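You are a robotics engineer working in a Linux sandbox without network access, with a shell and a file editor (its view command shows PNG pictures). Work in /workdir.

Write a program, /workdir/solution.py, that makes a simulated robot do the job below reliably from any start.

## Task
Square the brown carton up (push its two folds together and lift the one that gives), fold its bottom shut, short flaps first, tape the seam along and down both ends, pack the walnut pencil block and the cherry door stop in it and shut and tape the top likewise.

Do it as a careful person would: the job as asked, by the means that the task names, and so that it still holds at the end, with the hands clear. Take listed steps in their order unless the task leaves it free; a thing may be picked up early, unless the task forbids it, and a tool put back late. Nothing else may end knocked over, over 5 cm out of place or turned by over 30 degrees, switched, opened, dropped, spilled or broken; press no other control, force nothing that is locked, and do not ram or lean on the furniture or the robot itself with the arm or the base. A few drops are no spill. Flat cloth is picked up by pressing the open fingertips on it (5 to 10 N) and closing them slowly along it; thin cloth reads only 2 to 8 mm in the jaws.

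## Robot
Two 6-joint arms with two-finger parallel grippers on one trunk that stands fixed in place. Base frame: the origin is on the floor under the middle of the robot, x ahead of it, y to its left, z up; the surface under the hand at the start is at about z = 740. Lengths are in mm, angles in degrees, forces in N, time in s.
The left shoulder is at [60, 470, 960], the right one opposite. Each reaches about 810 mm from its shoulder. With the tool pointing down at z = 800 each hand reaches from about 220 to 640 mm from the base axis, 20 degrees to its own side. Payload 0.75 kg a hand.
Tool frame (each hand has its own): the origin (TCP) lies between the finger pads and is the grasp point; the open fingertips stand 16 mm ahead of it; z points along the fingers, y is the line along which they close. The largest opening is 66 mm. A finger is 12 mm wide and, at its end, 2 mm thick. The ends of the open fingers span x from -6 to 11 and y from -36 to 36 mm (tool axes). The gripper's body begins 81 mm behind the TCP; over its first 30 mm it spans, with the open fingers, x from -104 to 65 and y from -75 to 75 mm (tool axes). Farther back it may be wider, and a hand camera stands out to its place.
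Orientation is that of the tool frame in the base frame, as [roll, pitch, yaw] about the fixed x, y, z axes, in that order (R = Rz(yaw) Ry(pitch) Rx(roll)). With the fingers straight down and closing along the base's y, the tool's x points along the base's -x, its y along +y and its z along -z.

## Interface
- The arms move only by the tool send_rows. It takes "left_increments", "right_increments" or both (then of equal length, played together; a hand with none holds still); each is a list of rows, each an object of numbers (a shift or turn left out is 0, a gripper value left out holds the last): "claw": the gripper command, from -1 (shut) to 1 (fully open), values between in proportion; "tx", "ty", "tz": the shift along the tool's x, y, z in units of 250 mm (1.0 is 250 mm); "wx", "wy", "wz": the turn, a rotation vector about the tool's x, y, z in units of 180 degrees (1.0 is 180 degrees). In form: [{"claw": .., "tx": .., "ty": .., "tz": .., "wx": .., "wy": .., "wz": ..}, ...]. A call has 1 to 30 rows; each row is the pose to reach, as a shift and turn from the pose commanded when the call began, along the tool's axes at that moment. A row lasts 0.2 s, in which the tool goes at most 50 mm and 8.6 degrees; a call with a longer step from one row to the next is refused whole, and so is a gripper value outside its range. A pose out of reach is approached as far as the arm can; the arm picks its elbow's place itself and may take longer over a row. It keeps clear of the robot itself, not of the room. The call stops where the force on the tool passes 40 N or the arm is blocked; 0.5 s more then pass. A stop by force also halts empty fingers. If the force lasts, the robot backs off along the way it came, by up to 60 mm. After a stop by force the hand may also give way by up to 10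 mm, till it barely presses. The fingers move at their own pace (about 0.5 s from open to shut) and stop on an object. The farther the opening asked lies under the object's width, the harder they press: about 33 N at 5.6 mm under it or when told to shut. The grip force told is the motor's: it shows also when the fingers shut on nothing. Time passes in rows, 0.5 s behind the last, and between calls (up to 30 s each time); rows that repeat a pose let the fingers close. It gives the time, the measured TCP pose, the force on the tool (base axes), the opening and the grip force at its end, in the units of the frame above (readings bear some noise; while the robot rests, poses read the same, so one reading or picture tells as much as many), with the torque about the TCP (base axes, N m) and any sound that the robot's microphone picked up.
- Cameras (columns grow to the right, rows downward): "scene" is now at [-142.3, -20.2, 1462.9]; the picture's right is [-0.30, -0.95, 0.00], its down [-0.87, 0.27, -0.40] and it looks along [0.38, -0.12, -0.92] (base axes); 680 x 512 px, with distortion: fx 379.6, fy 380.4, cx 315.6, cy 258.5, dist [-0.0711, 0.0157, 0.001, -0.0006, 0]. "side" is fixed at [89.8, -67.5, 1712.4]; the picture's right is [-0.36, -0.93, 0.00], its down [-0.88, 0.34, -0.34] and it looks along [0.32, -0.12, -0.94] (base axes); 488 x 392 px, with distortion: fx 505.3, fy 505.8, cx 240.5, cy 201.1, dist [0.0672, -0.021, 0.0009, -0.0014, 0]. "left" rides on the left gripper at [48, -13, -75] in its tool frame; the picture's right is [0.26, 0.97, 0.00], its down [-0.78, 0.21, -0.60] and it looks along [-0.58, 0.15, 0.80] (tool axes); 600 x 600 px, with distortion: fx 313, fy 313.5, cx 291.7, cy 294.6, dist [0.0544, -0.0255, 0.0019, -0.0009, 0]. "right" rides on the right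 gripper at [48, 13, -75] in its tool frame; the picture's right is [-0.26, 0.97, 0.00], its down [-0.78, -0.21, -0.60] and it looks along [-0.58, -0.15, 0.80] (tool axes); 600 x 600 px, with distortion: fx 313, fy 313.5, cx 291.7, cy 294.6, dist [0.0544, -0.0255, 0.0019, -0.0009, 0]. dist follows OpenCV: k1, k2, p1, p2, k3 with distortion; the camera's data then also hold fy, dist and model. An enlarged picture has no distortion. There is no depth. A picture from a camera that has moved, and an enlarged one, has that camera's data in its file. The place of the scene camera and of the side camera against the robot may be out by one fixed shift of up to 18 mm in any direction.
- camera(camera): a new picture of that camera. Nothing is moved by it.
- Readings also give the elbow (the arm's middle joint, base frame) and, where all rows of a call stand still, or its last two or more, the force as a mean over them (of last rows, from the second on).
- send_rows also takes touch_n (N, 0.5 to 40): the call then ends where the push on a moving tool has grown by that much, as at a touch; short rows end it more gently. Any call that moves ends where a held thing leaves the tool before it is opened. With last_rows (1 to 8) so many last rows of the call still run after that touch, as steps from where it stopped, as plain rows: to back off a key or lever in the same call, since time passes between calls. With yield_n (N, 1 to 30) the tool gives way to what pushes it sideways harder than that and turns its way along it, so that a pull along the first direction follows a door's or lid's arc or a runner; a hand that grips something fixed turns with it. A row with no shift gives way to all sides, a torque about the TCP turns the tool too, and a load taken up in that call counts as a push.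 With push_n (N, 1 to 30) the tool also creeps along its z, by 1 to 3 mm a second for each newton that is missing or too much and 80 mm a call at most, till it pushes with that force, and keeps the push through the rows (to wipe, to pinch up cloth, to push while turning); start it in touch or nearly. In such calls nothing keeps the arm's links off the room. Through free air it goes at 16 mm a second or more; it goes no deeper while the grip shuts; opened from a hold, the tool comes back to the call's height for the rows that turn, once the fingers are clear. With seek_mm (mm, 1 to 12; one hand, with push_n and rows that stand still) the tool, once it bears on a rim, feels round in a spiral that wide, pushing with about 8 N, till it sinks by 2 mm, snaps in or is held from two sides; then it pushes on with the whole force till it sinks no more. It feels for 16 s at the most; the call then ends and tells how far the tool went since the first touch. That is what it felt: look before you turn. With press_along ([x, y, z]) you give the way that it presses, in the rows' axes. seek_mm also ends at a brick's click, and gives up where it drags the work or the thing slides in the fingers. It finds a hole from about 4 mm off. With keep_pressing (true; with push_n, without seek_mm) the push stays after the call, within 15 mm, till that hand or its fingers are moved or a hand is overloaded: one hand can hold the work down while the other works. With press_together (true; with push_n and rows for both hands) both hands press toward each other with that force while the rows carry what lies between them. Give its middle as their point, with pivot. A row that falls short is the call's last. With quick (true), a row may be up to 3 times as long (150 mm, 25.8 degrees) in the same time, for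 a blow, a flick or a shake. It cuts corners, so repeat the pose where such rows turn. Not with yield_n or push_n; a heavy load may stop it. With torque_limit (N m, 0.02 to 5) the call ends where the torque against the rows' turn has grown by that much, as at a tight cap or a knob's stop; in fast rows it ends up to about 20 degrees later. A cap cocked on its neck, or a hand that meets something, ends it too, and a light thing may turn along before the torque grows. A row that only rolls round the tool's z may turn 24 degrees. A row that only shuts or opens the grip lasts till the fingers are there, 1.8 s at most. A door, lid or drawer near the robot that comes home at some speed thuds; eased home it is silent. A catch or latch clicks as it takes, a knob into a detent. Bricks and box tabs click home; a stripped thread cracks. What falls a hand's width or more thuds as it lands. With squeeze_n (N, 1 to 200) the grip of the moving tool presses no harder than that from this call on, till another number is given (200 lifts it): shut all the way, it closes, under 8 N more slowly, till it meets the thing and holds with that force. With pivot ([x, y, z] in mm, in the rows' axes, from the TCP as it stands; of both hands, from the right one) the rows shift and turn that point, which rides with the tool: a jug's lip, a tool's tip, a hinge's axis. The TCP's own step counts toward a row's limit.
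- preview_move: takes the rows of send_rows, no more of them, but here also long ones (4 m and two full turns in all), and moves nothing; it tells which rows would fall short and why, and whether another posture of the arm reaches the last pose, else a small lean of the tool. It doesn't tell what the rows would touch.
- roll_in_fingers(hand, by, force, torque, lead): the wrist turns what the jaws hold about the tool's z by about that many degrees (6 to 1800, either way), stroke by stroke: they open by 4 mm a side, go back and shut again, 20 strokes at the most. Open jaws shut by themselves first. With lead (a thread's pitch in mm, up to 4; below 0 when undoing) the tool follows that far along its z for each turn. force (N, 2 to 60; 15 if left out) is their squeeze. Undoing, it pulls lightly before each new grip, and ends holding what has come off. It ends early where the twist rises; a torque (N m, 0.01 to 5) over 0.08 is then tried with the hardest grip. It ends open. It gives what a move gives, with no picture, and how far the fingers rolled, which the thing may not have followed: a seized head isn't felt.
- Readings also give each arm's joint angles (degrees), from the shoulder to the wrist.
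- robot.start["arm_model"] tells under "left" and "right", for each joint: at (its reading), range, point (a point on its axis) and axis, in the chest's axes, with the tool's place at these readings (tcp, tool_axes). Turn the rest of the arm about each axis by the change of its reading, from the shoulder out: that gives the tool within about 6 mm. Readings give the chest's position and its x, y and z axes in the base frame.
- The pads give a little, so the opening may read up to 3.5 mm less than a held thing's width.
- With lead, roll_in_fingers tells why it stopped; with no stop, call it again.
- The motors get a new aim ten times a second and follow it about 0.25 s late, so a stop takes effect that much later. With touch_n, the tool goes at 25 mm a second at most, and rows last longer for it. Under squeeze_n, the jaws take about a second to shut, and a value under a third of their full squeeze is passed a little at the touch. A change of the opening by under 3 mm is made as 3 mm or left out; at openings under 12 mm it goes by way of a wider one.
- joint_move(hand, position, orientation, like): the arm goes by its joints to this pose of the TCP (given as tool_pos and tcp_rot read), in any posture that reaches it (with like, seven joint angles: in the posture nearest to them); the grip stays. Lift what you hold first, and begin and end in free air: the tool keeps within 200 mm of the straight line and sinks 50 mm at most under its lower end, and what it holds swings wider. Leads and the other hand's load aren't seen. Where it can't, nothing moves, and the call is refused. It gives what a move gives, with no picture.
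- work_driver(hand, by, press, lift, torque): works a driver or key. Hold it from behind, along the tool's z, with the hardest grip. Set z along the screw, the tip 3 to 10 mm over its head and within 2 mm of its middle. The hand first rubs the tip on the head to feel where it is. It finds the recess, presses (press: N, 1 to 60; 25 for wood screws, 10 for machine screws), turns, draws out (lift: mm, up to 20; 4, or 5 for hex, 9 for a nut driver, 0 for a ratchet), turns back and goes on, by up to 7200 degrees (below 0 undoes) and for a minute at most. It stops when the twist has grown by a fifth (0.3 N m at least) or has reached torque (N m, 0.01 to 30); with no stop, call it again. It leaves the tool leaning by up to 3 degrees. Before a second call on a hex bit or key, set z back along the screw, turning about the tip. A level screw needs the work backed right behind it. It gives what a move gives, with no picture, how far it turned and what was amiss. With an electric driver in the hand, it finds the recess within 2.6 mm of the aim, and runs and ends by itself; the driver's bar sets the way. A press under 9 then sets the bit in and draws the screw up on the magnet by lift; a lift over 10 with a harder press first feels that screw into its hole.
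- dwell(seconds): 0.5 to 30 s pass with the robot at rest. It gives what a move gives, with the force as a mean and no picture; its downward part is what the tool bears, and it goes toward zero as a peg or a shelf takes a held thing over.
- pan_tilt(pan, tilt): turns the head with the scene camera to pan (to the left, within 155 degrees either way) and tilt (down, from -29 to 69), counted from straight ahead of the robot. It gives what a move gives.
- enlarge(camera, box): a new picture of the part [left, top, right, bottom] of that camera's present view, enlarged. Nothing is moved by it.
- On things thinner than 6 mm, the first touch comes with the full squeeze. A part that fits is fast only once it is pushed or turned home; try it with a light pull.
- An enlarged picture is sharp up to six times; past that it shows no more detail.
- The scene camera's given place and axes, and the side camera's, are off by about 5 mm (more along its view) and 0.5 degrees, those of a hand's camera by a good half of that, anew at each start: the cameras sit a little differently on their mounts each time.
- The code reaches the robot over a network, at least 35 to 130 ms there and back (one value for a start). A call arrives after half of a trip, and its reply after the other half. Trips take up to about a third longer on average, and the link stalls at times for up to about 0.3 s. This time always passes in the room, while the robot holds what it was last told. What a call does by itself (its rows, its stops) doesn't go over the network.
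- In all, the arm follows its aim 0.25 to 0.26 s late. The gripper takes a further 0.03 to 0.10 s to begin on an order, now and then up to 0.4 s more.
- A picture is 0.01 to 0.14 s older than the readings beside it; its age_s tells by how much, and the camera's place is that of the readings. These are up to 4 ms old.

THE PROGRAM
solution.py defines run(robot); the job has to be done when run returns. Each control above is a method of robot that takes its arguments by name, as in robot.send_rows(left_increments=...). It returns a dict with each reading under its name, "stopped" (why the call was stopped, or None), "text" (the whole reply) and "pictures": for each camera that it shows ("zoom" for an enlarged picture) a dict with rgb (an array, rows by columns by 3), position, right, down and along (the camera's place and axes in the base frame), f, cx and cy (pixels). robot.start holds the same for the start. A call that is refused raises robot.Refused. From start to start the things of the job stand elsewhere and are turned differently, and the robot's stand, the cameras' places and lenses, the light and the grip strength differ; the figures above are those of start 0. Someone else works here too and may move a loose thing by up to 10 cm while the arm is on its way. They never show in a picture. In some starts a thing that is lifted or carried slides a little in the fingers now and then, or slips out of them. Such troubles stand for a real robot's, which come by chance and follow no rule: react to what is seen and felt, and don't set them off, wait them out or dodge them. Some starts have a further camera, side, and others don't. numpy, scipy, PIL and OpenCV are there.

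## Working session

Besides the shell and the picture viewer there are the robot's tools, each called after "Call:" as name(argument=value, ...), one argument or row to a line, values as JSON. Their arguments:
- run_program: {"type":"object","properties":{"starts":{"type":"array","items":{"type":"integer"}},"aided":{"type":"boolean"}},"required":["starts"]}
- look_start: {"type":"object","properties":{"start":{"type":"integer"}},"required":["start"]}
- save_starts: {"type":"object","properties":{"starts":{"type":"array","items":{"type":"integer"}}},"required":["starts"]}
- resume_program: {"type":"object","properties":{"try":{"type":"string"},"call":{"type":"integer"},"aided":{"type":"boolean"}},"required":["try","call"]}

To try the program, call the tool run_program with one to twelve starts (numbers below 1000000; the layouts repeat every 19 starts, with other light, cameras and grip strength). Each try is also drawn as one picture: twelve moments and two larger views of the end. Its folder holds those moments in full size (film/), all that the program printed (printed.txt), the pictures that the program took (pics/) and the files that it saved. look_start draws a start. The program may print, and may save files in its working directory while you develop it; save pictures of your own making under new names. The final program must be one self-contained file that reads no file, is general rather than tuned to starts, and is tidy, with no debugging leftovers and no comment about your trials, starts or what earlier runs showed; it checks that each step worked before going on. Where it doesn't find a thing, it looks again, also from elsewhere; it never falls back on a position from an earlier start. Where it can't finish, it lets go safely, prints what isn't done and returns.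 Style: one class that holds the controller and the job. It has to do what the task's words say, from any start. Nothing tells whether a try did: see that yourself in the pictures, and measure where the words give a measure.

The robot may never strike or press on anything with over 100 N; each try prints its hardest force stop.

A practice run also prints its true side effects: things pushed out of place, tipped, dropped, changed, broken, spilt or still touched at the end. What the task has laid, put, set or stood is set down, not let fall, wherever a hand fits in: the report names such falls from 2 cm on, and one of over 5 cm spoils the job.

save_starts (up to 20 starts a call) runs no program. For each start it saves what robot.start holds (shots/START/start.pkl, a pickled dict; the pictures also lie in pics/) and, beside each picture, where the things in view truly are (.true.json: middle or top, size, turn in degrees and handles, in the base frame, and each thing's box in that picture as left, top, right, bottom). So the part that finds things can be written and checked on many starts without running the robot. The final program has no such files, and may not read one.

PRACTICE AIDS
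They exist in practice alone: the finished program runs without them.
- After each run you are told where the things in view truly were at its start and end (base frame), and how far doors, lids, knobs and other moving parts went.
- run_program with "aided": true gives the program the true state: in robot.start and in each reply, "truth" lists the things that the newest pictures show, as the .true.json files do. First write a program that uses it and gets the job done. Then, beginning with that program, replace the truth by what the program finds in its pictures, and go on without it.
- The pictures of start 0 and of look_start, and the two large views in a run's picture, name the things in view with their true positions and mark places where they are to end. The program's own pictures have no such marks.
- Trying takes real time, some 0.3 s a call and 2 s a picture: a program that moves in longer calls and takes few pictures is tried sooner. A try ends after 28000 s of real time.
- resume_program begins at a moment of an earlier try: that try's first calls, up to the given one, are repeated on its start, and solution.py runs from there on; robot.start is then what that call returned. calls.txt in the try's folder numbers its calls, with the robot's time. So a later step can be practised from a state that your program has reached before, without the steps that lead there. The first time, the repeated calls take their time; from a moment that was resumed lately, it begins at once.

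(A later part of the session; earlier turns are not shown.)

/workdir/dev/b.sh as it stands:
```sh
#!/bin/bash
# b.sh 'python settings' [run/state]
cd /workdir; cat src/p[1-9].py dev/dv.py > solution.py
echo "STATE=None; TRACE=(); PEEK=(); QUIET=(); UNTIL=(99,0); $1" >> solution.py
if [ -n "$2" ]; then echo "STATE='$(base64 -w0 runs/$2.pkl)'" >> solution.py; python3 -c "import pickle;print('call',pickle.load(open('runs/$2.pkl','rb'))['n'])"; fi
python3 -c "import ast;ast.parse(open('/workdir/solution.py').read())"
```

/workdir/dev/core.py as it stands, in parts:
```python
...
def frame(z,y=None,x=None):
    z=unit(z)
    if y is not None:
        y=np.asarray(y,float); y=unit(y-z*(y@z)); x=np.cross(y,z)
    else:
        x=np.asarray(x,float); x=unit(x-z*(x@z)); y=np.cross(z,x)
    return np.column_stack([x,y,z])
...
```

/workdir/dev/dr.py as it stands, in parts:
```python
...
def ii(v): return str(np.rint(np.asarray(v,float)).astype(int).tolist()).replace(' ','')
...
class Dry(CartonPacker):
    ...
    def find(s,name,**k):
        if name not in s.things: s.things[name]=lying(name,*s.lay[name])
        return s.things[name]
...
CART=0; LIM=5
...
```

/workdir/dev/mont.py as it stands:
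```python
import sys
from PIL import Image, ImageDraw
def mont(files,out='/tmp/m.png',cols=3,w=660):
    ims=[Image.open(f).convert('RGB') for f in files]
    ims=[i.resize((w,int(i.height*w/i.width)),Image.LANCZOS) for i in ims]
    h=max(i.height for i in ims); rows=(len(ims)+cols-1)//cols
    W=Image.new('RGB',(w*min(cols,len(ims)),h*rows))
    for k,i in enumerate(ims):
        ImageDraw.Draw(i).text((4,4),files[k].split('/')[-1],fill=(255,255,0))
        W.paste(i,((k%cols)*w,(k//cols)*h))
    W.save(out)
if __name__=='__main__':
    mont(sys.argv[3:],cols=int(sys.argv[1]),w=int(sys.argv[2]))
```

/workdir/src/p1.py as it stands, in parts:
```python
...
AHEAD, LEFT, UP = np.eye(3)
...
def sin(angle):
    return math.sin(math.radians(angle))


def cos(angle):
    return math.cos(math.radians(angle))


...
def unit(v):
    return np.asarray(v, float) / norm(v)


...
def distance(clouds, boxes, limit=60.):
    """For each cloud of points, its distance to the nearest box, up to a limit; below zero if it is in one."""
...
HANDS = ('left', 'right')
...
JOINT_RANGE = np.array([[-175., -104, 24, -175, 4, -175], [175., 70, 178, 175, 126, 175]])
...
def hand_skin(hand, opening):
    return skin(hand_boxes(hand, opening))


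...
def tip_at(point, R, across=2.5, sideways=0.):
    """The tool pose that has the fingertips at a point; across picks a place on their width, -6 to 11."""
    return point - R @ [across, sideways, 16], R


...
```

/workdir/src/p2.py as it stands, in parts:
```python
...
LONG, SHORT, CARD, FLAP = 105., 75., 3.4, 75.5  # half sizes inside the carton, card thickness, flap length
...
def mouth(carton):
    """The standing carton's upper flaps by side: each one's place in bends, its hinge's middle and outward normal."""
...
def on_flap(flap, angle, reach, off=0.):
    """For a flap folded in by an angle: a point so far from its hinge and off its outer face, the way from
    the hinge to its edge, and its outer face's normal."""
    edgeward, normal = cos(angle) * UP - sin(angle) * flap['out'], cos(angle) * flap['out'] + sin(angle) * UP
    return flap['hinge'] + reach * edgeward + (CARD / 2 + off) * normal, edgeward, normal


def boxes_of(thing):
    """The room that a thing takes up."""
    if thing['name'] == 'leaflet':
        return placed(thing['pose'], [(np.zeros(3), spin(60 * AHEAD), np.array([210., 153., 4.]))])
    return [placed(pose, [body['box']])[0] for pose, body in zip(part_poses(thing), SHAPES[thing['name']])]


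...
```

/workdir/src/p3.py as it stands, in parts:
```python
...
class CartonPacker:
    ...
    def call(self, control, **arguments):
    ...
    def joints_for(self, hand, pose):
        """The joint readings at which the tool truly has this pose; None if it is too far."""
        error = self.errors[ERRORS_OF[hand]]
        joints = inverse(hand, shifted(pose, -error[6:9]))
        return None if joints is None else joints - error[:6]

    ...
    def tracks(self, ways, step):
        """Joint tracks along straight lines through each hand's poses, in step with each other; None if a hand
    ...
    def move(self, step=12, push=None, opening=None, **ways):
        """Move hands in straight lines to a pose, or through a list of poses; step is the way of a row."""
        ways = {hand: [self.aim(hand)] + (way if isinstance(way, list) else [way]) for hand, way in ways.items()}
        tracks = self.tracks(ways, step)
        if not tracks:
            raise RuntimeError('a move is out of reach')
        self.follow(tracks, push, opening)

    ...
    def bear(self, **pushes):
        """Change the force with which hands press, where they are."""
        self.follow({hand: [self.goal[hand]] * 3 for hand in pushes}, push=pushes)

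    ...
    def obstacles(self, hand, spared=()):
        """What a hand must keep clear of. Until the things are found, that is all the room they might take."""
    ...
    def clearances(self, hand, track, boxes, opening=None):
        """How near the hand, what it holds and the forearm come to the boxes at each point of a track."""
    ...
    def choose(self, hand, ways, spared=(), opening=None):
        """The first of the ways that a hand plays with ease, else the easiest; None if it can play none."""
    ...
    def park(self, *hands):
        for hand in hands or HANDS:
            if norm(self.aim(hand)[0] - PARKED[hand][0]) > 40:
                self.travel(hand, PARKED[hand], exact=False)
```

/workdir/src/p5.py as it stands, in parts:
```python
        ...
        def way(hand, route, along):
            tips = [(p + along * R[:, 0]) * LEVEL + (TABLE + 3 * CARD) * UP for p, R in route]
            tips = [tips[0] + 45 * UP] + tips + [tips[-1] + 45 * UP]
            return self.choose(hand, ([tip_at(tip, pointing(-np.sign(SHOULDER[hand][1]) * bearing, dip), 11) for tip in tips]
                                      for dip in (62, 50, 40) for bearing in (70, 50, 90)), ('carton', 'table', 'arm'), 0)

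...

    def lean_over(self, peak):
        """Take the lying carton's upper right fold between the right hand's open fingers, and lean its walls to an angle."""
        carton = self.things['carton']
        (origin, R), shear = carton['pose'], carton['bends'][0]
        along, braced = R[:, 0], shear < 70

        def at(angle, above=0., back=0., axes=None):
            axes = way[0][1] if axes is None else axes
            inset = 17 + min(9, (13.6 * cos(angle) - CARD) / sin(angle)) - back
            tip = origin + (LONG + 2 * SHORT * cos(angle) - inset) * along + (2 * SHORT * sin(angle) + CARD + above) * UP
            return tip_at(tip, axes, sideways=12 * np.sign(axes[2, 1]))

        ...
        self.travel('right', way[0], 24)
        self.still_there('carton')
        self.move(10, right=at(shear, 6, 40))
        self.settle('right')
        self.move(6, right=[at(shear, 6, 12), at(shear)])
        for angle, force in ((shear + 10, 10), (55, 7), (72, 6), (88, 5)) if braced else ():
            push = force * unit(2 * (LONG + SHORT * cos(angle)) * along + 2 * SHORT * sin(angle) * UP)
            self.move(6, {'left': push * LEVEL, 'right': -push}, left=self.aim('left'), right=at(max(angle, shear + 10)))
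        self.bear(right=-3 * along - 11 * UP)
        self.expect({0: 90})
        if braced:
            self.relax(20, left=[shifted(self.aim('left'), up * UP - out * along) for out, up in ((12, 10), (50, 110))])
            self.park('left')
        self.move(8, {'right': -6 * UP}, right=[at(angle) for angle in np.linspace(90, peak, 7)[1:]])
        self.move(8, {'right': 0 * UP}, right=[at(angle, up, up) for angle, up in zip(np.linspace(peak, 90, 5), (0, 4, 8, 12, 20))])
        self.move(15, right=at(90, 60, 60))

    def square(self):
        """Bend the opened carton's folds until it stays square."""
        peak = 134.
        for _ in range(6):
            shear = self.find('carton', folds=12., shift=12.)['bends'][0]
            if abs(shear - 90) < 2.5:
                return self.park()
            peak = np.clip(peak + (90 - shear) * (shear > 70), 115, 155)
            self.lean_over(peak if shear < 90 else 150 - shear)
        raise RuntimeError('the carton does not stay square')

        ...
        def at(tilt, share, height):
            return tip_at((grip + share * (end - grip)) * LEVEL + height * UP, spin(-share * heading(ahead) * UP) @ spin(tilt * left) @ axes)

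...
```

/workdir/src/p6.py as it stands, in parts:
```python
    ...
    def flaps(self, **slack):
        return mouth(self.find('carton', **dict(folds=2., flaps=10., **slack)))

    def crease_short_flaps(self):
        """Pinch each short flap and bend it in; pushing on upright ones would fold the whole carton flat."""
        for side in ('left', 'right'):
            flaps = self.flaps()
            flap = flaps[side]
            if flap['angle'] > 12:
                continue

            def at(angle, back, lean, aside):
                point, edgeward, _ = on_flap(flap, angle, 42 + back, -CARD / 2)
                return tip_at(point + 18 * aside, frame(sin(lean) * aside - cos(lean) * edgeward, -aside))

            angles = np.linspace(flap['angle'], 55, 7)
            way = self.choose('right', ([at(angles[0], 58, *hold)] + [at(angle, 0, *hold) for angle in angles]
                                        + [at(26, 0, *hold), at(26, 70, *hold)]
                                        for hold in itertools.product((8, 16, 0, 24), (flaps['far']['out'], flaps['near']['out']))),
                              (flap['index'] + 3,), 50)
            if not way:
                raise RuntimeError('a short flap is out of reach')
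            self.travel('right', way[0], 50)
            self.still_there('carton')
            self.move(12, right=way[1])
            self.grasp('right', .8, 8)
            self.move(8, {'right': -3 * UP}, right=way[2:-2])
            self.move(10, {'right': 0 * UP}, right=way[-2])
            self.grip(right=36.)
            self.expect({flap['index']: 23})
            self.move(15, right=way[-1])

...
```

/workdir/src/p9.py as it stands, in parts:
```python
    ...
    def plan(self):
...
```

```bash
cd /workdir; for r in runs/02[3-9]*; do echo $r $(wc -l < $r/calls.txt) $(grep -c "'v140'" $r/solution.py) $(tail -n 1 $r/printed.txt | cut -c1-150); done; for r in $(grep -l "'v140'" runs/0[23]*/solution.py); do cut -c1-160 $(dirname $r)/printed.txt; done; cat dev/e15.py
```

```text
runs/023_start15 19 0 RuntimeError: limit
runs/024_start15 42 0 ['walnut pencil block', 'cherry door stop', 'red tape gun']
runs/025_start15 46 0 SAVED e 46
runs/026_start15 65 0 t 131.1 C [413.0, -33.0, 742.0] -88.0 0 W [2, 2] B [0, 0, 0, 0] T [0, -999, 0, 0]
runs/027_start15 62 0 SAVED hang 62
runs/028_start15 66 1 RuntimeError: limit
runs/029_start15 98 0 SAVED stand 98
rel t 51.5 C [414.0, -92.0, 742.0] -88.0 0 W [17, 17] B [0, 0, 0, 0] T [0, -999, 0, 0]
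 l t 62.8 p [414.6  23.3 754.2] dp [3.9 3.2 0.5] dR [-0.3  0.2  0.2] F [0.2, 2.4, 1.3] w 0.0 q [46. 46. 87. 43. 25. 22.]
 r t 62.8 p [ 417.2 -313.   800.7] dp [ 3.5 -4.2  2.3] dR [ 0.4 -0.5 -0.4] F [-1.7, -4.1, 2.8] w 50.3 q [  6.  23. 133.  96.  37. 125.]
 t 62.8 C [417.0, -90.0, 742.0] -89.0 0 W [23, 23] B [0, 0, 0, 0] T [0, -999, 0, 0]
55 t 66.2 C [418.0, -87.0, 745.0] -91.0 1 W [51, 51] B [0, 0, 0, 0] T [0, -999, 1, 0]
70 t 69.7 C [428.0, -89.0, 757.0] -93.0 4 W [61, 61] B [0, 0, 0, 0] T [0, 0, 1, 0]
80 t 71.4 C [427.0, -86.0, 757.0] -95.0 7 W [71, 71] B [0, 0, 0, 0] T [0, 0, 1, 0]
STOP stopped in row 3 (right hand): the held thing left the tool; the commanded pose is now the
90 t 73.0 C [422.0, -86.0, 754.0] -99.0 5 W [92, 92] B [0, 0, 0, 0] T [0, 0, 1, 0]
 l t 73.0 p [434.5  34.5 767.1] dp [22.   8.6 15.6] dR [-1.3 -0.   3.3] F [-0.7, 1.9, -0.6] w 0.0
 r t 73.0 p [ 409.5 -195.3  902.7] dp [0. 0. 0.] dR [0. 0. 0.] F [-0.5, -1.3, -0.1] w 51.1
6 [-1.7, -3.1, 1.7] 92.4
2 [-0.8, -1.8, 1.7] 94.5
-2 [-0.9, -2.8, 4.5] 94.9
-6 [-1.9, -0.2, 10.2] 96.1
SAVED v90 54
free t 80.4 C [426.0, -82.0, 742.0] -98.0 0 W [91, 91] B [0, 0, 0, 0] T [0, 0, 1, 0]
100 t 82.2 C [427.0, -75.0, 742.0] -98.0 0 W [96, 96] B [0, 0, 0, 0] T [0, 0, 1, 0]
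110 t 83.4 C [427.0, -75.0, 742.0] -98.0 0 W [103, 103] B [0, 0, 0, 0] T [0, 0, 1, 0]
120 t 84.6 C [427.0, -73.0, 742.0] -98.0 0 W [113, 113] B [0, 0, 0, 0] T [0, 0, 1, 0]
130 t 85.8 C [424.0, -78.0, 742.0] -99.0 0 W [126, 126] B [0, 0, 0, 0] T [0, 0, 1, 0]
140 t 87.1 C [423.0, -79.0, 742.0] -99.0 0 W [135, 135] B [0, 0, 0, 0] T [0, 0, 1, 0]
 r t 87.1 p [ 408.8 -117.3  844.3] dp [1.7 0.2 7.2] dR [ 0.7 -0.4 -0.1] F [-2.7, -3.1, 6.2] w 49.8
SAVED v140 60
125 t 89.3 C [428.0, -69.0, 742.0] -99.0 0 W [122, 122] B [0, 0, 0, 0] T [0, 0, 1, 0]
110 t 90.7 C [430.0, -63.0, 742.0] -98.0 0 W [108, 108] B [0, 0, 0, 0] T [0, 0, 1, 0]
95 t 92.3 C [430.0, -63.0, 742.0] -98.0 0 W [93, 93] B [0, 0, 0, 0] T [0, 0, 1, 0]
80 t 94.1 C [430.0, -63.0, 742.0] -98.0 0 W [81, 81] B [0, 0, 0, 0] T [0, 0, 1, 0]
LIMIT right [ 412.6 -275.5  946.4] [ 13.1  -1.2 126.5  59.8  39.4 175.9]
Traceback (most recent call last):
  File "solution.py", line 271, in run
    d.go('right',d.cmd['right'][0]+u*40+UP*40); d.walls('rel'); d.note(d.robot.dwell(seconds=20)); d.pic('scene','d'); d.walls(); d.save('e')
    ~~~~^^^^^^^^^^^^^^^^^^^^^^^^^^^^^^^^^^^^^^
  File "solution.py", line 103, in go
    return s.play(**{h:P},**k)
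           ~~~~~~^^^^^^^^^^^^^
  File "solution.py", line 63, in play
    if not s.check(h,paths[h]): raise RuntimeError('limit')
                                ^^^^^^^^^^^^^^^^^^^^^^^^^^^
RuntimeError: limit
def run(robot):
    d=Dev(robot); d.pic('scene'); p,R=d.cmd['right']; P,u,hd=cframe(d)
    d.go('right',p-u*8-UP*12,v=5); d.walls('over')
    d.go('right',p+u*25+UP*28,(p+u*60+UP*52,rot(UP,8)@R),(p+u*110+UP*70,rot(UP,15)@R),v=8); d.go('right',(p+u*135+UP*100,rot(UP,25)@R)); d.walls('rel')
    d.mv('right',tcp([400,-330,980],ori(60,50))); d.note(d.robot.dwell(seconds=20)); look(d); d.walls('later'); d.save('sq')
    O,B=box(d); print(O,B*100)
    turn(d,O,B[:,0],11,866,410); d.pic('scene','e'); d.save('stand')
```

```bash
cd /workdir; python3 - <<'E'
s=open('src/p5.py').read()
s=s.replace("self.bear(right=-3 * along - 11 * UP)","self.bear(right=-3 * along - 20 * UP)")
s=s.replace("""        self.move(8, {'right': -6 * UP}, right=[at(angle) for angle in np.linspace(90, peak, 7)[1:]])
""","""        self.move(6, {'right': -12 * UP}, right=[at(98), at(106)])
        self.move(8, {'right': -5 * UP}, right=[at(angle) for angle in np.linspace(106, peak, 5)[1:]])
""")
open('src/p5.py','w').write(s)
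E
dev/b.sh "TRACE=('square','stand_up'); PEEK=('lean_over','stand_up'); UNTIL=(6,0)" 061_start10/s_4_1
```

```text
call 156
```

Call:
resume_program(
  try="061_start10",
  call=156,
  aided=true,
)

```text
start 10: the program ran to its end; ended at 463 s after 84 calls; force stops 0; side effects: none; picture: runs/063_start10/film.png
truly, at the start (base frame, mm): brown carton middle [396.0, -148.0, 742.0], turned -96.0 degrees; walnut pencil block middle [483.0, 112.0, 759.0], turned 60.0 degrees; brown carton inside top [351.0, -143.0, 818.0], turned -96.0 degrees; cherry door stop middle [347.0, 109.0, 757.0], turned 14.0 degrees; brown carton back wall middle [381.0, -297.0, 751.0], turned to 178.0 degrees (shut 90.0, open 0.0); brown carton left wall middle [399.0, -118.0, 748.0], turned to 2.0 degrees (shut 90.0, open 0.0); brown carton left bottom flap middle [314.0, -109.0, 748.0], turned to 0.0 degrees (shut 90.0, open 0.0); brown carton back bottom flap middle [293.0, -288.0, 751.0], turned to 0.0 degrees (shut 90.0, open 0.0); brown carton front bottom flap middle [307.0, -139.0, 742.0], turned to 0.0 degrees (shut 90.0, open 0.0); brown carton back top flap middle [469.0, -306.0, 751.0], turned to 0.0 degrees (shut 90.0, open 0.0); brown carton left top flap middle [483.0, -126.0, 748.0], turned to 0.0 degrees (shut 90.0, open 0.0); brown carton front top flap middle [484.0, -156.0, 742.0], turned to 0.0 degrees (shut 90.0, open 0.0); carton leaflet middle [714.0, -190.0, 873.0], turned -99.0 degrees; red tape gun middle [428.0, -499.0, 769.0], turned -1.0 degrees; blue buffing cloth middle [601.0, 355.0, 758.0], its own corners [[492.0, 326.0, 741.0], [600.0, 352.0, 741.0], [721.0, 422.0, 741.0], [624.0, 291.0, 741.0]], 26% lying open
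truly, at the end (base frame, mm): brown carton middle [310.0, -144.0, 866.0], turned -91.0 degrees; walnut pencil block middle [483.0, 112.0, 759.0], turned 60.0 degrees; brown carton inside top [387.0, -145.0, 911.0], turned -91.0 degrees; cherry door stop middle [347.0, 109.0, 757.0], turned 14.0 degrees; red tape gun middle [428.0, -499.0, 769.0], turned -1.0 degrees; brown carton right bottom flap middle [385.0, -257.0, 951.0], turned to -0.0 degrees (shut 90.0, open 0.0); brown carton right wall middle [385.0, -257.0, 866.0], turned to 85.9 degrees (shut 90.0, open 0.0); blue buffing cloth middle [601.0, 355.0, 758.0], its own corners [[492.0, 326.0, 741.0], [600.0, 352.0, 741.0], [721.0, 422.0, 741.0], [624.0, 291.0, 741.0]], 26% lying open; brown carton left bottom flap middle [389.0, -44.0, 951.0], turned to 0.0 degrees (shut 90.0, open 0.0); brown carton left wall middle [389.0, -44.0, 866.0], turned to 85.9 degrees (shut 90.0, open 0.0); brown carton right top flap middle [385.0, -257.0, 782.0], turned to -0.0 degrees (shut 90.0, open 0.0)
truly, parts that move: brown carton back wall turns from 90 (shut) to 0 (open) degrees: 178 at the start, 45 to 178 on the way, 94.1 at the end; brown carton left wall turns from 90 (shut) to 0 (open) degrees: 2 at the start, 2 to 135 on the way, 85.9 at the end; brown carton left bottom flap turns from 90 (shut) to 0 (open) degrees: 0 at the start, 0 to 0 on the way, 0 at the end; brown carton back bottom flap turns from 90 (shut) to 0 (open) degrees: 0 at the start, -13 to 0 on the way, -0.2 at the end; brown carton front bottom flap turns from 90 (shut) to 0 (open) degrees: 0 at the start, 0 to 0.2 on the way, 0.2 at the end; brown carton back top flap turns from 90 (shut) to 0 (open) degrees: 0 at the start, 0 to 0 on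 the way, 0 at the end; brown carton left top flap turns from 90 (shut) to 0 (open) degrees: 0 at the start, 0 to 0 on the way, 0 at the end; brown carton front top flap turns from 90 (shut) to 0 (open) degrees: 0 at the start, 0 to 2.4 on the way, 1.4 at the end
]
    186 lean_over:32 L[400,1,851] o[0,2,-2] F[3,-2,-3] w0 [88,0,0,0,0,1,0,0,0]
    189 lean_over:34 R[383,-223,882] o[0,-2,-1] F[-2,1,13] w26 [106,0,0,0,0,1,0,0,0]
STOP 190 stopped in row 5 (right hand): the held thing left the tool; the commanded pose is now the measured one
    192 lean_over:35 R[387,-174,844] o[1,-6,-3] F[-4,-2,5] w22 [135,0,0,0,0,1,0,0,0]
    194 lean_over:36 R[381,-283,907] o[1,-5,-1] F[3,1,-2] w22 [79,0,0,0,0,1,0,0,0]
    196 lean_over:37 R[379,-324,947] o[0,-5,-1] F[1,1,-3] w22 [79,0,0,0,0,1,0,0,0]
  197 see carton 0.85 at [390,-168,817] yaw -92 bends [79,0,0,0,0,0,0,0,0] true [79,0,0,0,0,1,0,0,0] err [10,1,-1] [10,0,-1]
  200 see carton 0.86 at [391,-168,816] yaw -92 bends [79,0,0,0,1,0,0,0,0] true [79,0,0,0,0,1,0,0,0] err [11,0,-1] [11,0,-1]
    202 lean_over:23 R[378,-319,891] o[-1,0,0] F[0,0,1] w22 [79,0,0,0,0,1,0,0,0]
    204 lean_over:25 R[381,-279,887] o[0,1,2] F[-2,-1,3] w22 [80,0,0,0,0,1,0,0,0]
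    206 lean_over:29 R[381,-280,885] o[0,-1,0] F[1,-4,22] w25 [80,0,0,0,0,1,0,0,0]
    208 lean_over:34 R[383,-216,882] o[-1,-1,0] F[1,1,11] w26 [106,0,0,0,0,1,0,0,0]
    210 lean_over:35 R[398,-150,843] o[12,1,20] F[-7,-9,27] w22 [135,0,0,0,0,1,0,0,0]
    212 lean_over:36 R[380,-271,908] o[-2,1,0] F[4,1,-2] w24 [88,0,0,0,0,1,0,0,0]
    214 lean_over:37 R[378,-312,948] o[-2,0,0] F[1,0,-2] w24 [88,0,0,0,0,1,0,0,0]
  215 see carton 0.80 at [403,-126,818] yaw -93 bends [88,0,0,0,1,0,0,0,0] true [88,0,0,0,0,1,0,0,0] err [8,1,0] [11,1,-1]
== 5_0 stand_up call 217 t 424 cpu 3
  218 see carton 0.82 at [404,-126,818] yaw -93 bends [88,0,0,0,1,0,1,0,0] true [88,?,0,0,0,?,0,0,0] err [9,0,0] [11,0,-1]
  224 see carton 0.81 at [404,-126,818] yaw -93 bends [88,0,0,-1,1,0,1,0,0] true [88,0,0,0,0,1,0,0,0] err [9,0,0] [11,0,-1]
    226 stand_up:18 R[310,-117,892] o[0,3,3] F[1,0,1] w66 [88,0,0,0,0,1,0,0,0]
    228 stand_up:19 R[310,-117,909] o[0,3,4] F[0,0,-3] w3 [87,0,-13,0,0,2,0,0,0]
    230 stand_up:20 R[311,-117,909] o[1,3,4] F[1,1,-2] w3 [87,0,-13,0,0,2,0,0,0]
    232 stand_up:21 R[471,-148,977] o[0,2,3] F[-4,-1,-1] w2 [86,0,-2,0,0,1,0,0,0]
    234 stand_up:23 R[472,-148,963] o[1,2,5] F[0,-1,2] w2 [86,0,0,0,0,1,0,0,0]
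    236 stand_up:25 R[471,-146,962] o[0,4,4] F[0,0,2] w39 [86,0,0,0,0,1,0,0,0]
    238 stand_up:26 R[472,-176,1031] o[0,2,4] F[1,1,-2] w39 [86,0,0,0,0,1,0,0,0]
  240 see carton 0.82 at [397,-150,867] yaw -91 bends [86,-2,1,1,2,0,1,0,0] true [86,0,0,0,0,1,0,0,0] err [10,0,1] [10,0,1]
== 6_0 crease_short_flaps call 240 t 462 cpu 5
```

```bash
cd /workdir; head -8 runs/029_start15/printed.txt | cut -c1-160; sed -n '178,216p' runs/063_start10/calls.txt | tr '\n' ';'; python3 dev/mont.py 3 640 runs/063_start10/p0189.jpg runs/063_start10/p0192.jpg runs/063_start10/p0210.jpg
```

```text
over t 88.4 C [432.0, -70.0, 742.0] -101.0 0 W [135, 135] B [0, 0, 0, 0] T [0, 0, 1, 0]
rel t 94.1 C [435.0, -57.0, 742.0] -101.0 0 W [84, 84] B [0, 0, 0, 0] T [0, 0, 1, 0]
later t 122.7 C [435.0, -57.0, 742.0] -101.0 0 W [84, 84] B [0, 0, 0, 0] T [0, 0, 1, 0]
SAVED sq 69
[434. -65. 818.] [[-19.6  98.1   0. ]
 [-98.1 -19.6   0. ]
 [  0.    0.  100. ]]
err {'left': array([-3.7,  2.9, -8. ]), 'right': array([-2.5, -3.6, -2.2])}
178 366.4 s camera;179 369.1 s send_rows;180 369.1 s camera;181 370.4 s send_rows;182 370.5 s camera;183 371.5 s send_rows;184 371.6 s camera;185 373.8 s send_rows;186 373.9 s camera;187 380.2 s send_rows;188 382.4 s send_rows;189 382.5 s camera;190 384.5 s send_rows;191 386.5 s send_rows;192 386.6 s camera;193 390.8 s send_rows;194 391.0 s camera;195 392.4 s send_rows;196 392.5 s camera;197 392.6 s enlarge;198 394.1 s send_rows;199 394.9 s send_rows;200 395.0 s enlarge;201 396.8 s send_rows;202 396.9 s camera;203 399.1 s send_rows;204 399.2 s camera;205 400.4 s send_rows;206 400.5 s camera;207 403.5 s send_rows;208 403.6 s camera;209 407.4 s send_rows;210 407.5 s camera;211 412.5 s send_rows;212 412.6 s camera;213 414.1 s send_rows;214 414.2 s camera;215 414.3 s enlarge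;216 421.1 s send_rows;
```

View /tmp/m.png

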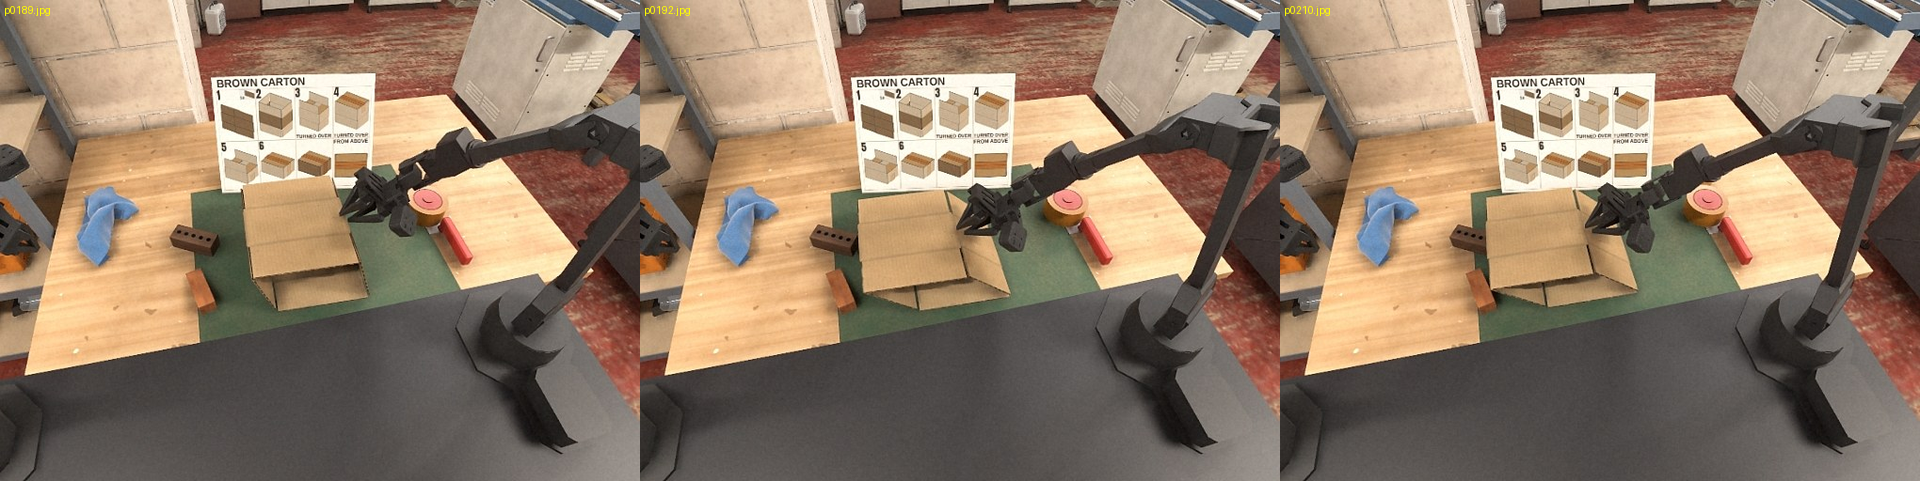

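```bash
cd /workdir; python3 - <<'E'
s=open('src/p5.py').read()
s=s.replace('''    def lean_over(self, peak):
        """Take the lying carton's upper right fold between the right hand's open fingers, and lean its walls to an angle."""
        carton = self.things['carton']
''','''    def lean_over(self, seconds):
        """Take the lying carton's upper right fold between the right hand's open fingers, and hold its walls
        leaning the other way for a while, so that the folds take a set."""
        carton, peak = self.things['carton'], 134.
''')
s=s.replace('''        self.move(8, {'right': 0 * UP}, right=[at(angle, up, up)''','''        self.call('dwell', seconds=seconds)
        self.move(8, {'right': 0 * UP}, right=[at(angle, up, up)''')
s=s.replace('''        peak = 134.
        for _ in range(6):
            shear = self.find('carton', folds=12., shift=12.)['bends'][0]
            if abs(shear - 90) < 2.5:
                return self.park()
            peak = np.clip(peak + (90 - shear) * (shear > 70), 115, 155)
            self.lean_over(peak if shear < 90 else 150 - shear)
''','''        for attempt in range(7):
            shear = self.find('carton', folds=12., shift=12.)['bends'][0]
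            if shear > 89 - attempt:
                return self.park()
            self.lean_over(float(np.clip((90 - shear) / 2, 1, 4 + attempt)))
''')
open('src/p5.py','w').write(s)
E
dev/b.sh "TRACE=('crease_short_flaps','fold_short_flaps','fold_long_flaps'); PEEK=('fold_near_flap','fold_long_flaps','hold_shut','fold_short_flaps'); UNTIL=(7,1)" 063_start10/s_6_0
```

```text
call 240
```

Call:
resume_program(
  try="063_start10",
  call=240,
  aided=true,
)

```text
start 10: the program ran to its end; ended at 463 s after 2 calls; force stops 0; side effects: none; picture: runs/064_start10/film.png
truly, at the start (base frame, mm): brown carton middle [396.0, -148.0, 742.0], turned -96.0 degrees; walnut pencil block middle [483.0, 112.0, 759.0], turned 60.0 degrees; brown carton inside top [351.0, -143.0, 818.0], turned -96.0 degrees; cherry door stop middle [347.0, 109.0, 757.0], turned 14.0 degrees; brown carton back wall middle [381.0, -297.0, 751.0], turned to 178.0 degrees (shut 90.0, open 0.0); brown carton left wall middle [399.0, -118.0, 748.0], turned to 2.0 degrees (shut 90.0, open 0.0); brown carton left bottom flap middle [314.0, -109.0, 748.0], turned to 0.0 degrees (shut 90.0, open 0.0); brown carton back bottom flap middle [293.0, -288.0, 751.0], turned to 0.0 degrees (shut 90.0, open 0.0); brown carton front bottom flap middle [307.0, -139.0, 742.0], turned to 0.0 degrees (shut 90.0, open 0.0); brown carton back top flap middle [469.0, -306.0, 751.0], turned to 0.0 degrees (shut 90.0, open 0.0); brown carton left top flap middle [483.0, -126.0, 748.0], turned to 0.0 degrees (shut 90.0, open 0.0); brown carton front top flap middle [484.0, -156.0, 742.0], turned to 0.0 degrees (shut 90.0, open 0.0); carton leaflet middle [714.0, -190.0, 873.0],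 turned -99.0 degrees; red tape gun middle [428.0, -499.0, 769.0], turned -1.0 degrees; blue buffing cloth middle [601.0, 355.0, 758.0], its own corners [[492.0, 326.0, 741.0], [600.0, 352.0, 741.0], [721.0, 422.0, 741.0], [624.0, 291.0, 741.0]], 26% lying open
truly, at the end (base frame, mm): brown carton middle [310.0, -144.0, 866.0], turned -91.0 degrees; walnut pencil block middle [483.0, 112.0, 759.0], turned 60.0 degrees; brown carton inside top [387.0, -145.0, 911.0], turned -91.0 degrees; cherry door stop middle [347.0, 109.0, 757.0], turned 14.0 degrees; red tape gun middle [428.0, -499.0, 769.0], turned -1.0 degrees; brown carton right bottom flap middle [385.0, -257.0, 951.0], turned to -0.0 degrees (shut 90.0, open 0.0); brown carton right wall middle [385.0, -257.0, 866.0], turned to 85.9 degrees (shut 90.0, open 0.0); blue buffing cloth middle [601.0, 355.0, 758.0], its own corners [[492.0, 326.0, 741.0], [600.0, 352.0, 741.0], [721.0, 422.0, 741.0], [624.0, 291.0, 741.0]], 26% lying open; brown carton left bottom flap middle [389.0, -44.0, 951.0], turned to 0.0 degrees (shut 90.0, open 0.0); brown carton left wall middle [389.0, -44.0, 866.0], turned to 85.9 degrees (shut 90.0, open 0.0); brown carton right top flap middle [385.0, -257.0, 782.0], turned to -0.0 degrees (shut 90.0, open 0.0)
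truly, parts that move: brown carton back wall turns from 90 (shut) to 0 (open) degrees: 178 at the start, 45 to 178 on the way, 94.1 at the end; brown carton left wall turns from 90 (shut) to 0 (open) degrees: 2 at the start, 2 to 135 on the way, 85.9 at the end; brown carton left bottom flap turns from 90 (shut) to 0 (open) degrees: 0 at the start, 0 to 0 on the way, 0 at the end; brown carton back bottom flap turns from 90 (shut) to 0 (open) degrees: 0 at the start, -13 to 0 on the way, -0.2 at the end; brown carton front bottom flap turns from 90 (shut) to 0 (open) degrees: 0 at the start, 0 to 0.2 on the way, 0.2 at the end; brown carton back top flap turns from 90 (shut) to 0 (open) degrees: 0 at the start, 0 to 0 on the way, 0 at the end; brown carton left top flap turns from 90 (shut) to 0 (open) degrees: 0 at the start, 0 to 0 on the way, 0 at the end; brown carton front top flap turns from 90 (shut) to 0 (open) degrees: 0 at the start, 0 to 2.4 on the way, 1.4 at the end
== 6_0 crease_short_flaps call 240 t 462 cpu 1
  241 see carton 0.83 at [396,-150,867] yaw -90 bends [86,-2,1,0,2,0,1,0,0] true [86,?,?,0,0,?,?,?,0] err [9,0,1] [9,0,1]
Traceback (most recent call last):
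  File "solution.py", line 1602, in go
    try: step()
         ~~~~^^
  File "solution.py", line 1317, in crease_short_flaps
    raise RuntimeError('a short flap is out of reach')
RuntimeError: a short flap is out of reach

[86,?,?,0,0,?,?,?,0]
```

```bash
cd /workdir; cat > dev/st.py <<'E'
exec(open('/workdir/dev/dr.py').read().split("CART=0; LIM=5")[0]); CART=0; LIM=5
def load(p,n=10):
    d=Dry(n); d.__dict__.update(pickle.load(open('/workdir/runs/%s.pkl'%p,'rb'))); return d
def why(d,hand,way,spared=(),opening=None):
    Q=[d.joints_for(hand,p) for p in way]
    if any(q is None for q in Q): return 'far'
    t=d.tracks({hand:way[:1]+way},35)
    if not t: return 'no track leeway %d jump %d'%(min(map(leeway,Q)),np.abs(np.diff(Q,axis=0)).max())
    t=np.array(t[hand]); m=np.minimum(t-JOINT_RANGE[0],JOINT_RANGE[1]-t).min(0)
    return 'lee %s room %d'%(ii(m),d.clearances(hand,t,d.obstacles(hand,spared),opening).min())
E
cat > dev/r2.py <<'E'
exec(open('/workdir/dev/st.py').read())
d=load('063_start10/s_6_0'); flaps=mouth(d.things['carton'])
for hand in HANDS:
 for side in('left','right'):
  if hand=='left' and side=='right': continue
  flap=flaps[side]
  def at(angle, back, lean, aside):
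    point, edgeward, _ = on_flap(flap, angle, 42 + back, -CARD / 2)
    return tip_at(point + 18 * aside, frame(sin(lean) * aside - cos(lean) * edgeward, -aside))
  angles = np.linspace(flap['angle'], 55, 7)
  for a in('far','near'):
    for lean in(-30,-20,-10,0,10,20,30):
      hold=(lean,flaps[a]['out'])
      print(hand,side,a,lean,why(d,hand,[at(angles[0], 58, *hold)] + [at(angle, 0, *hold) for angle in angles]+ [at(26, 0, *hold), at(26, 70, *hold)],(flap['index']+3,),50))
E
python3 dev/r2.py; sed -n '/^def pinchfold(d,h/,/^def pushpose/p' dev/core.py
```

```text
left left far -30 far
left left far -20 far
left left far -10 far
left left far 0 far
left left far 10 far
left left far 20 far
left left far 30 far
left left near -30 far
left left near -20 far
left left near -10 far
left left near 0 far
left left near 10 far
left left near 20 far
left left near 30 far
right left far -30 far
right left far -20 far
right left far -10 far
right left far 0 far
right left far 10 lee [123,28,8,90,23,120] room 3
right left far 20 lee [120,37,25,67,14,113] room 0
right left far 30 no track leeway 0 jump 186
right left near -30 no track leeway -1 jump 159
right left near -20 no track leeway 5 jump 294
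right left near -10 no track leeway 0 jump 326
right left near 0 no track leeway 0 jump 337
right left near 10 far
right left near 20 far
right left near 30 far
right right far -30 far
right right far -20 far
right right far -10 no track leeway -13 jump 29
right right far 0 no track leeway -2 jump 25
right right far 10 lee [125,26,37,137,8,127] room -1
right right far 20 lee [122,32,48,132,17,122] room 3
right right far 30 lee [119,37,59,126,25,115] room -1
right right near -30 lee [115,41,58,128,25,53] room -1
right right near -20 lee [118,36,56,135,17,44] room 0
right right near -10 lee [121,32,47,140,9,37] room 0
right right near 0 lee [124,27,37,146,1,32] room 1
right right near 10 no track leeway -7 jump 24
right right near 20 no track leeway -16 jump 24
right right near 30 no track leeway -25 jump 26
def pinchfold(d,h,H,n,top,gs=(0,10,-10,20,-20),off=0):
    def at(phi,r,g,s):
        a=s*np.cross(n,UP); D,N=flapdirs(n,phi); g=math.radians(g)
        return tcp(H+r*D+1.7*N+a*(18+off),frame(-D*math.cos(g)+a*math.sin(g),x=-a))
    sc=lambda g,s,br:min(20,rate(h,[at(0,100,g,s),at(0,42,g,s),at(top/2,42,g,s),at(top,42,g,s),at(top-15,115,g,s)],br))-abs(g-8)*.2+3*(br==d.br(h))
    g,s,br=max(((g,s,br) for g in(0,8,16,24) for s in(1,-1) for br in(1,-1)),key=lambda c:sc(*c)); print('pinchfold',g,s,br,sc(g,s,br))
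    d.mv(h,at(0,100,g,s),claw=1,br=br); d.go(h,at(0,85,g,s)); e=d.pose(h)[0]-d.cmd[h][0]
    f=lambda *x:(at(*x,g,s)[0]-e,at(*x,g,s)[1])
    d.go(h,f(0,42),v=12); d.grip(h,-1,n=4); d.show('pinched',[h])
    d.play(**{h:[(f(x,42)[0]-UP*3,f(x,42)[1]) for x in np.arange(0,top+1,3)]+[(f(x,42)[0]-UP*3,f(x,42)[1]) for x in np.arange(top,top-28,-4)]}); look(d); d.walls(top)
    d.grip(h,0.3); d.go(h,f(top-30,115),v=15); look(d); d.walls('rest')
def pushpose(H,n,phi,r,gap,R,W=0):
```

```bash
cd /workdir; cat > dev/r2.py <<'E'
exec(open('/workdir/dev/st.py').read())
d=load('063_start10/s_6_0'); flaps=mouth(d.things['carton']); B=boxes_of(d.things['carton'])
for hand in ('right',):
 for side in('left','right'):
  flap=flaps[side]
  for a,leans,off in(('far',(10,15,20),18),('far',(10,15,20),0),('far',(10,15,20),-18),('near',(-10,-20),18),('near',(-10,-20),-18)):
    def at(angle, back, lean, aside):
      point, edgeward, _ = on_flap(flap, angle, 42 + back, -CARD / 2)
      return tip_at(point + off * aside, frame(sin(lean) * aside - cos(lean) * edgeward, -aside))
    for lean in leans:
      hold=(lean,flaps[a]['out']); angles = np.linspace(flap['angle'], 55, 7)
      way=[at(angles[0], 50, *hold)] + [at(angle, 0, *hold) for angle in angles]+ [at(26, 0, *hold), at(26, 55, *hold)]
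      rooms=[]
      for (p,R),w in zip(way,[50,50]+[3]*7+[36]):
          P=hand_skin(hand,w)@R.T+p; r=[(distance([P],[b])[0],k) for k,b in enumerate(B) if k!=flap['index']+3]; rooms.append('%d@%d'%min(r))
      print(side,a,off,lean,why(d,hand,way,(flap['index']+3,),50),*rooms)
E
python3 dev/r2.py
```

```text
left far 18 10 lee [123,29,12,90,25,120] room 3 42@5 35@5 35@5 36@5 30@4 20@4 12@4 3@5 31@4 42@5
left far 18 15 lee [122,34,20,81,21,118] room -1 43@5 36@4 34@4 29@4 21@4 12@4 6@4 -1@4 23@4 43@5
left far 18 20 lee [120,37,27,67,14,113] room 0 43@5 28@4 25@4 20@4 13@4 4@4 0@4 0@4 15@4 43@5
left far 0 10 lee [122,33,19,87,27,118] room 2 59@5 41@4 39@4 34@4 26@4 15@4 3@4 2@5 28@4 50@4
left far 0 15 lee [120,37,26,77,19,116] room 0 60@0 35@4 32@4 28@4 20@4 12@4 0@4 0@4 22@4 46@4
left far 0 20 lee [118,40,32,61,12,111] room -1 60@0 28@4 26@4 22@4 17@4 7@4 2@4 -1@4 18@4 42@4
left far -18 10 lee [120,37,25,84,25,117] room 0 51@4 30@4 28@4 26@4 22@4 16@4 6@4 0@4 23@4 35@4
left far -18 15 lee [118,40,31,73,18,113] room 0 49@4 25@4 23@4 20@4 13@4 6@4 3@4 1@4 15@4 32@4
left far -18 20 lee [117,42,36,55,10,109] room -1 47@4 21@4 18@4 14@4 4@4 -1@4 0@4 -1@4 7@4 28@4
left near 18 -10 no track leeway 0 jump 326 45@4 24@4 22@4 20@4 17@4 11@4 6@4 -1@4 17@4 31@4
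left near 18 -20 no track leeway 5 jump 294 40@4 15@4 13@4 9@4 0@4 -1@4 0@4 -1@4 3@4 22@4
left near -18 -10 no track leeway 0 jump 331 46@5 40@5 38@2 38@2 26@4 12@4 3@4 -1@4 29@4 47@5
left near -18 -20 no track leeway 2 jump 308 47@5 40@4 34@4 26@4 15@4 6@4 4@4 0@4 17@4 48@5
right far 18 10 lee [125,26,37,137,8,127] room -1 41@5 35@5 33@5 32@5 28@4 24@4 12@5 -1@5 30@4 36@5
right far 18 15 lee [123,29,42,135,12,125] room 1 42@5 36@4 32@4 26@4 19@4 16@4 13@4 1@5 21@4 36@5
right far 18 20 lee [122,32,48,132,17,122] room 3 43@5 27@4 23@4 16@4 10@4 7@4 4@4 3@5 12@4 37@5
right far 0 10 lee [123,29,41,138,8,125] room 2 59@5 41@4 36@4 28@4 18@4 7@4 5@4 2@5 21@4 53@5
right far 0 15 lee [122,32,46,136,13,123] room -1 59@5 34@4 29@4 21@4 11@4 0@4 0@4 -1@4 14@4 54@4
right far 0 20 lee [120,34,52,133,17,120] room -1 60@0 28@4 23@4 16@4 7@4 4@4 -1@4 -1@4 9@4 50@4
right far -18 10 lee [122,31,45,140,9,122] room -1 51@4 30@4 30@4 30@4 19@4 5@4 0@4 0@4 22@4 43@4
right far -18 15 lee [120,34,50,137,13,120] room 1 49@4 25@4 25@4 24@4 14@4 3@4 2@4 1@4 17@4 39@4
right far -18 20 lee [118,36,55,134,17,118] room -1 47@4 20@4 20@4 18@4 11@4 0@4 -1@4 -1@4 14@4 35@4
right near 18 -10 lee [121,32,47,140,9,37] room 0 45@4 24@4 24@4 24@4 24@4 24@4 7@4 0@4 23@4 38@4
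right near 18 -20 lee [118,36,56,135,17,44] room 0 40@4 14@4 15@4 13@4 7@4 4@4 2@4 0@4 10@4 29@4
right near -18 -10 lee [124,27,38,137,8,33] room 1 46@5 40@5 39@3 38@5 30@4 17@4 4@4 1@4 34@4 41@5
right near -18 -20 lee [121,33,49,132,17,40] room -1 47@5 39@4 35@4 27@4 18@4 5@4 0@4 -1@4 21@4 42@5
```

```bash
cd /workdir; grep -n "pinchfold(" dev/e*.py | cut -c1-220; for r in $(grep -l "^pinchfold" runs/*/printed.txt); do echo $r; grep -A4 "^pinchfold" $r | cut -c1-140; done | head -40
```

```text
dev/e19.py:6:    pinchfold(d,(12,24,39,54)); d.save('pre')
dev/e20.py:2:    d=Dev(robot); d.go('right',d.cmd['right'][0]+UP*30); S=sides(d); pinchfold(d,'right',*S['S2'],54); d.save('pre2')
runs/035_start15/printed.txt
pinchfold 1 16.27211367178816
pinched r t 186.1 p [401.1 -55.  969.8] dp [ -0.5   2.1 -11.4] dR [-0.8  0.6  0.3] F [3.9, 5.0, 0.6] w 2.3
12 t 187.7 C [313.0, -142.0, 867.0] -89.0 90 W [75, 75] B [9, 0, 0, 0] T [-1, 0, 1, -1]
 r t 187.7 p [398.8 -66.5 970.8] dp [-0.1  2.4 -6.5] dR [-1.   0.4  0.3] F [3.9, 5.1, 1.0] w 2.3
[-0.23, -0.11, 0.01]
runs/036_start15/printed.txt
pinchfold 24 -1 1 19.8
pinched r t 205.7 p [ 388.9 -276.9  972.5] dp [1.4 0.5 3.1] dR [ 0.5 -0.3  0.1] F [1.8, -0.4, 6.2] w 2.4
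54 t 211.5 C [305.0, -153.0, 866.0] -91.0 90 W [83, 83] B [22, 31, -1, -2] T [-1, 0, 0, 2]
rest t 214.9 C [305.0, -153.0, 866.0] -91.0 90 W [83, 83] B [22, 22, -1, -2] T [-1, 0, 0, 2]
SAVED pre2 155
```

```bash
cd /workdir; python3 - <<'E'
s=open('src/p6.py').read()
a=s.index("            def at(angle, back, lean, aside):"); b=s.index("            if not way:\n                raise RuntimeError('a short flap")
s=s[:a]+'''            def at(angle, back, lean):
                point, edgeward, _ = on_flap(flap, angle, 42 + back, -CARD / 2)
                return tip_at(point + 18 * ahead, frame(sin(lean) * ahead - cos(lean) * edgeward, -ahead))

            ahead, angles = unit(np.cross(flap['out'], UP)) * np.sign(flap['out'][1]), np.linspace(flap['angle'], 52, 7)
            way = self.choose('right', ([at(angles[0], 52, lean)] + [at(angle, 0, lean) for angle in angles]
                                        + [at(26, 0, lean), at(26, 56, lean)] for lean in (10, 15, 20, 25, 5)), ('carton',), 50)
'''+s[b:]
s=s.replace("""            flaps = self.flaps()
            flap = flaps[side]
""","""            flap = self.flaps()[side]
""")
s=s.replace("""            self.move(8, {'right': -3 * UP}, right=way[2:-2])
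""","""            self.move(8, {'right': -3 * UP}, right=way[2:-2])
            self.call('dwell', seconds=1.5)
""")
open('src/p6.py','w').write(s)
E
cat > dev/ds.py <<'E'
# dry run from a saved state: ds.py run/state [until]
exec(open('/workdir/dev/st.py').read())
d=load(sys.argv[1]); until=eval(sys.argv[2]) if len(sys.argv)>2 else (99,0)
try:
    for i,(w,*steps) in enumerate(d.plan()):
        for j,st in enumerate(steps):
            if d.at<=(i,j)<until: st()
except RuntimeError as e: print('FAIL',e,['%s:%d'%(t.name,t.lineno) for t in traceback.extract_tb(e.__traceback__)[1:]])
for k,v in d.worst.items(): print(*k,round(v),end='; ')
E
python3 dev/ds.py 063_start10/s_6_0; dev/b.sh "TRACE=('crease_short_flaps','fold_short_flaps','fold_long_flaps'); PEEK=('fold_near_flap','fold_long_flaps','hold_shut','fold_short_flaps'); UNTIL=(7,1)" 063_start10/s_6_0
```

```text
crease_short_flaps:16 r joint 3; put_gun_back:8 r joint 2; roll_over:27 l things 3; roll_over:29 l things 3; tape_half:13 r arm 9; swivel:29 l joint 4; swivel:29 l pitch 4; swivel:31 l things 7; swivel:26 r joint 4; swivel:27 r joint 4; call 240
```

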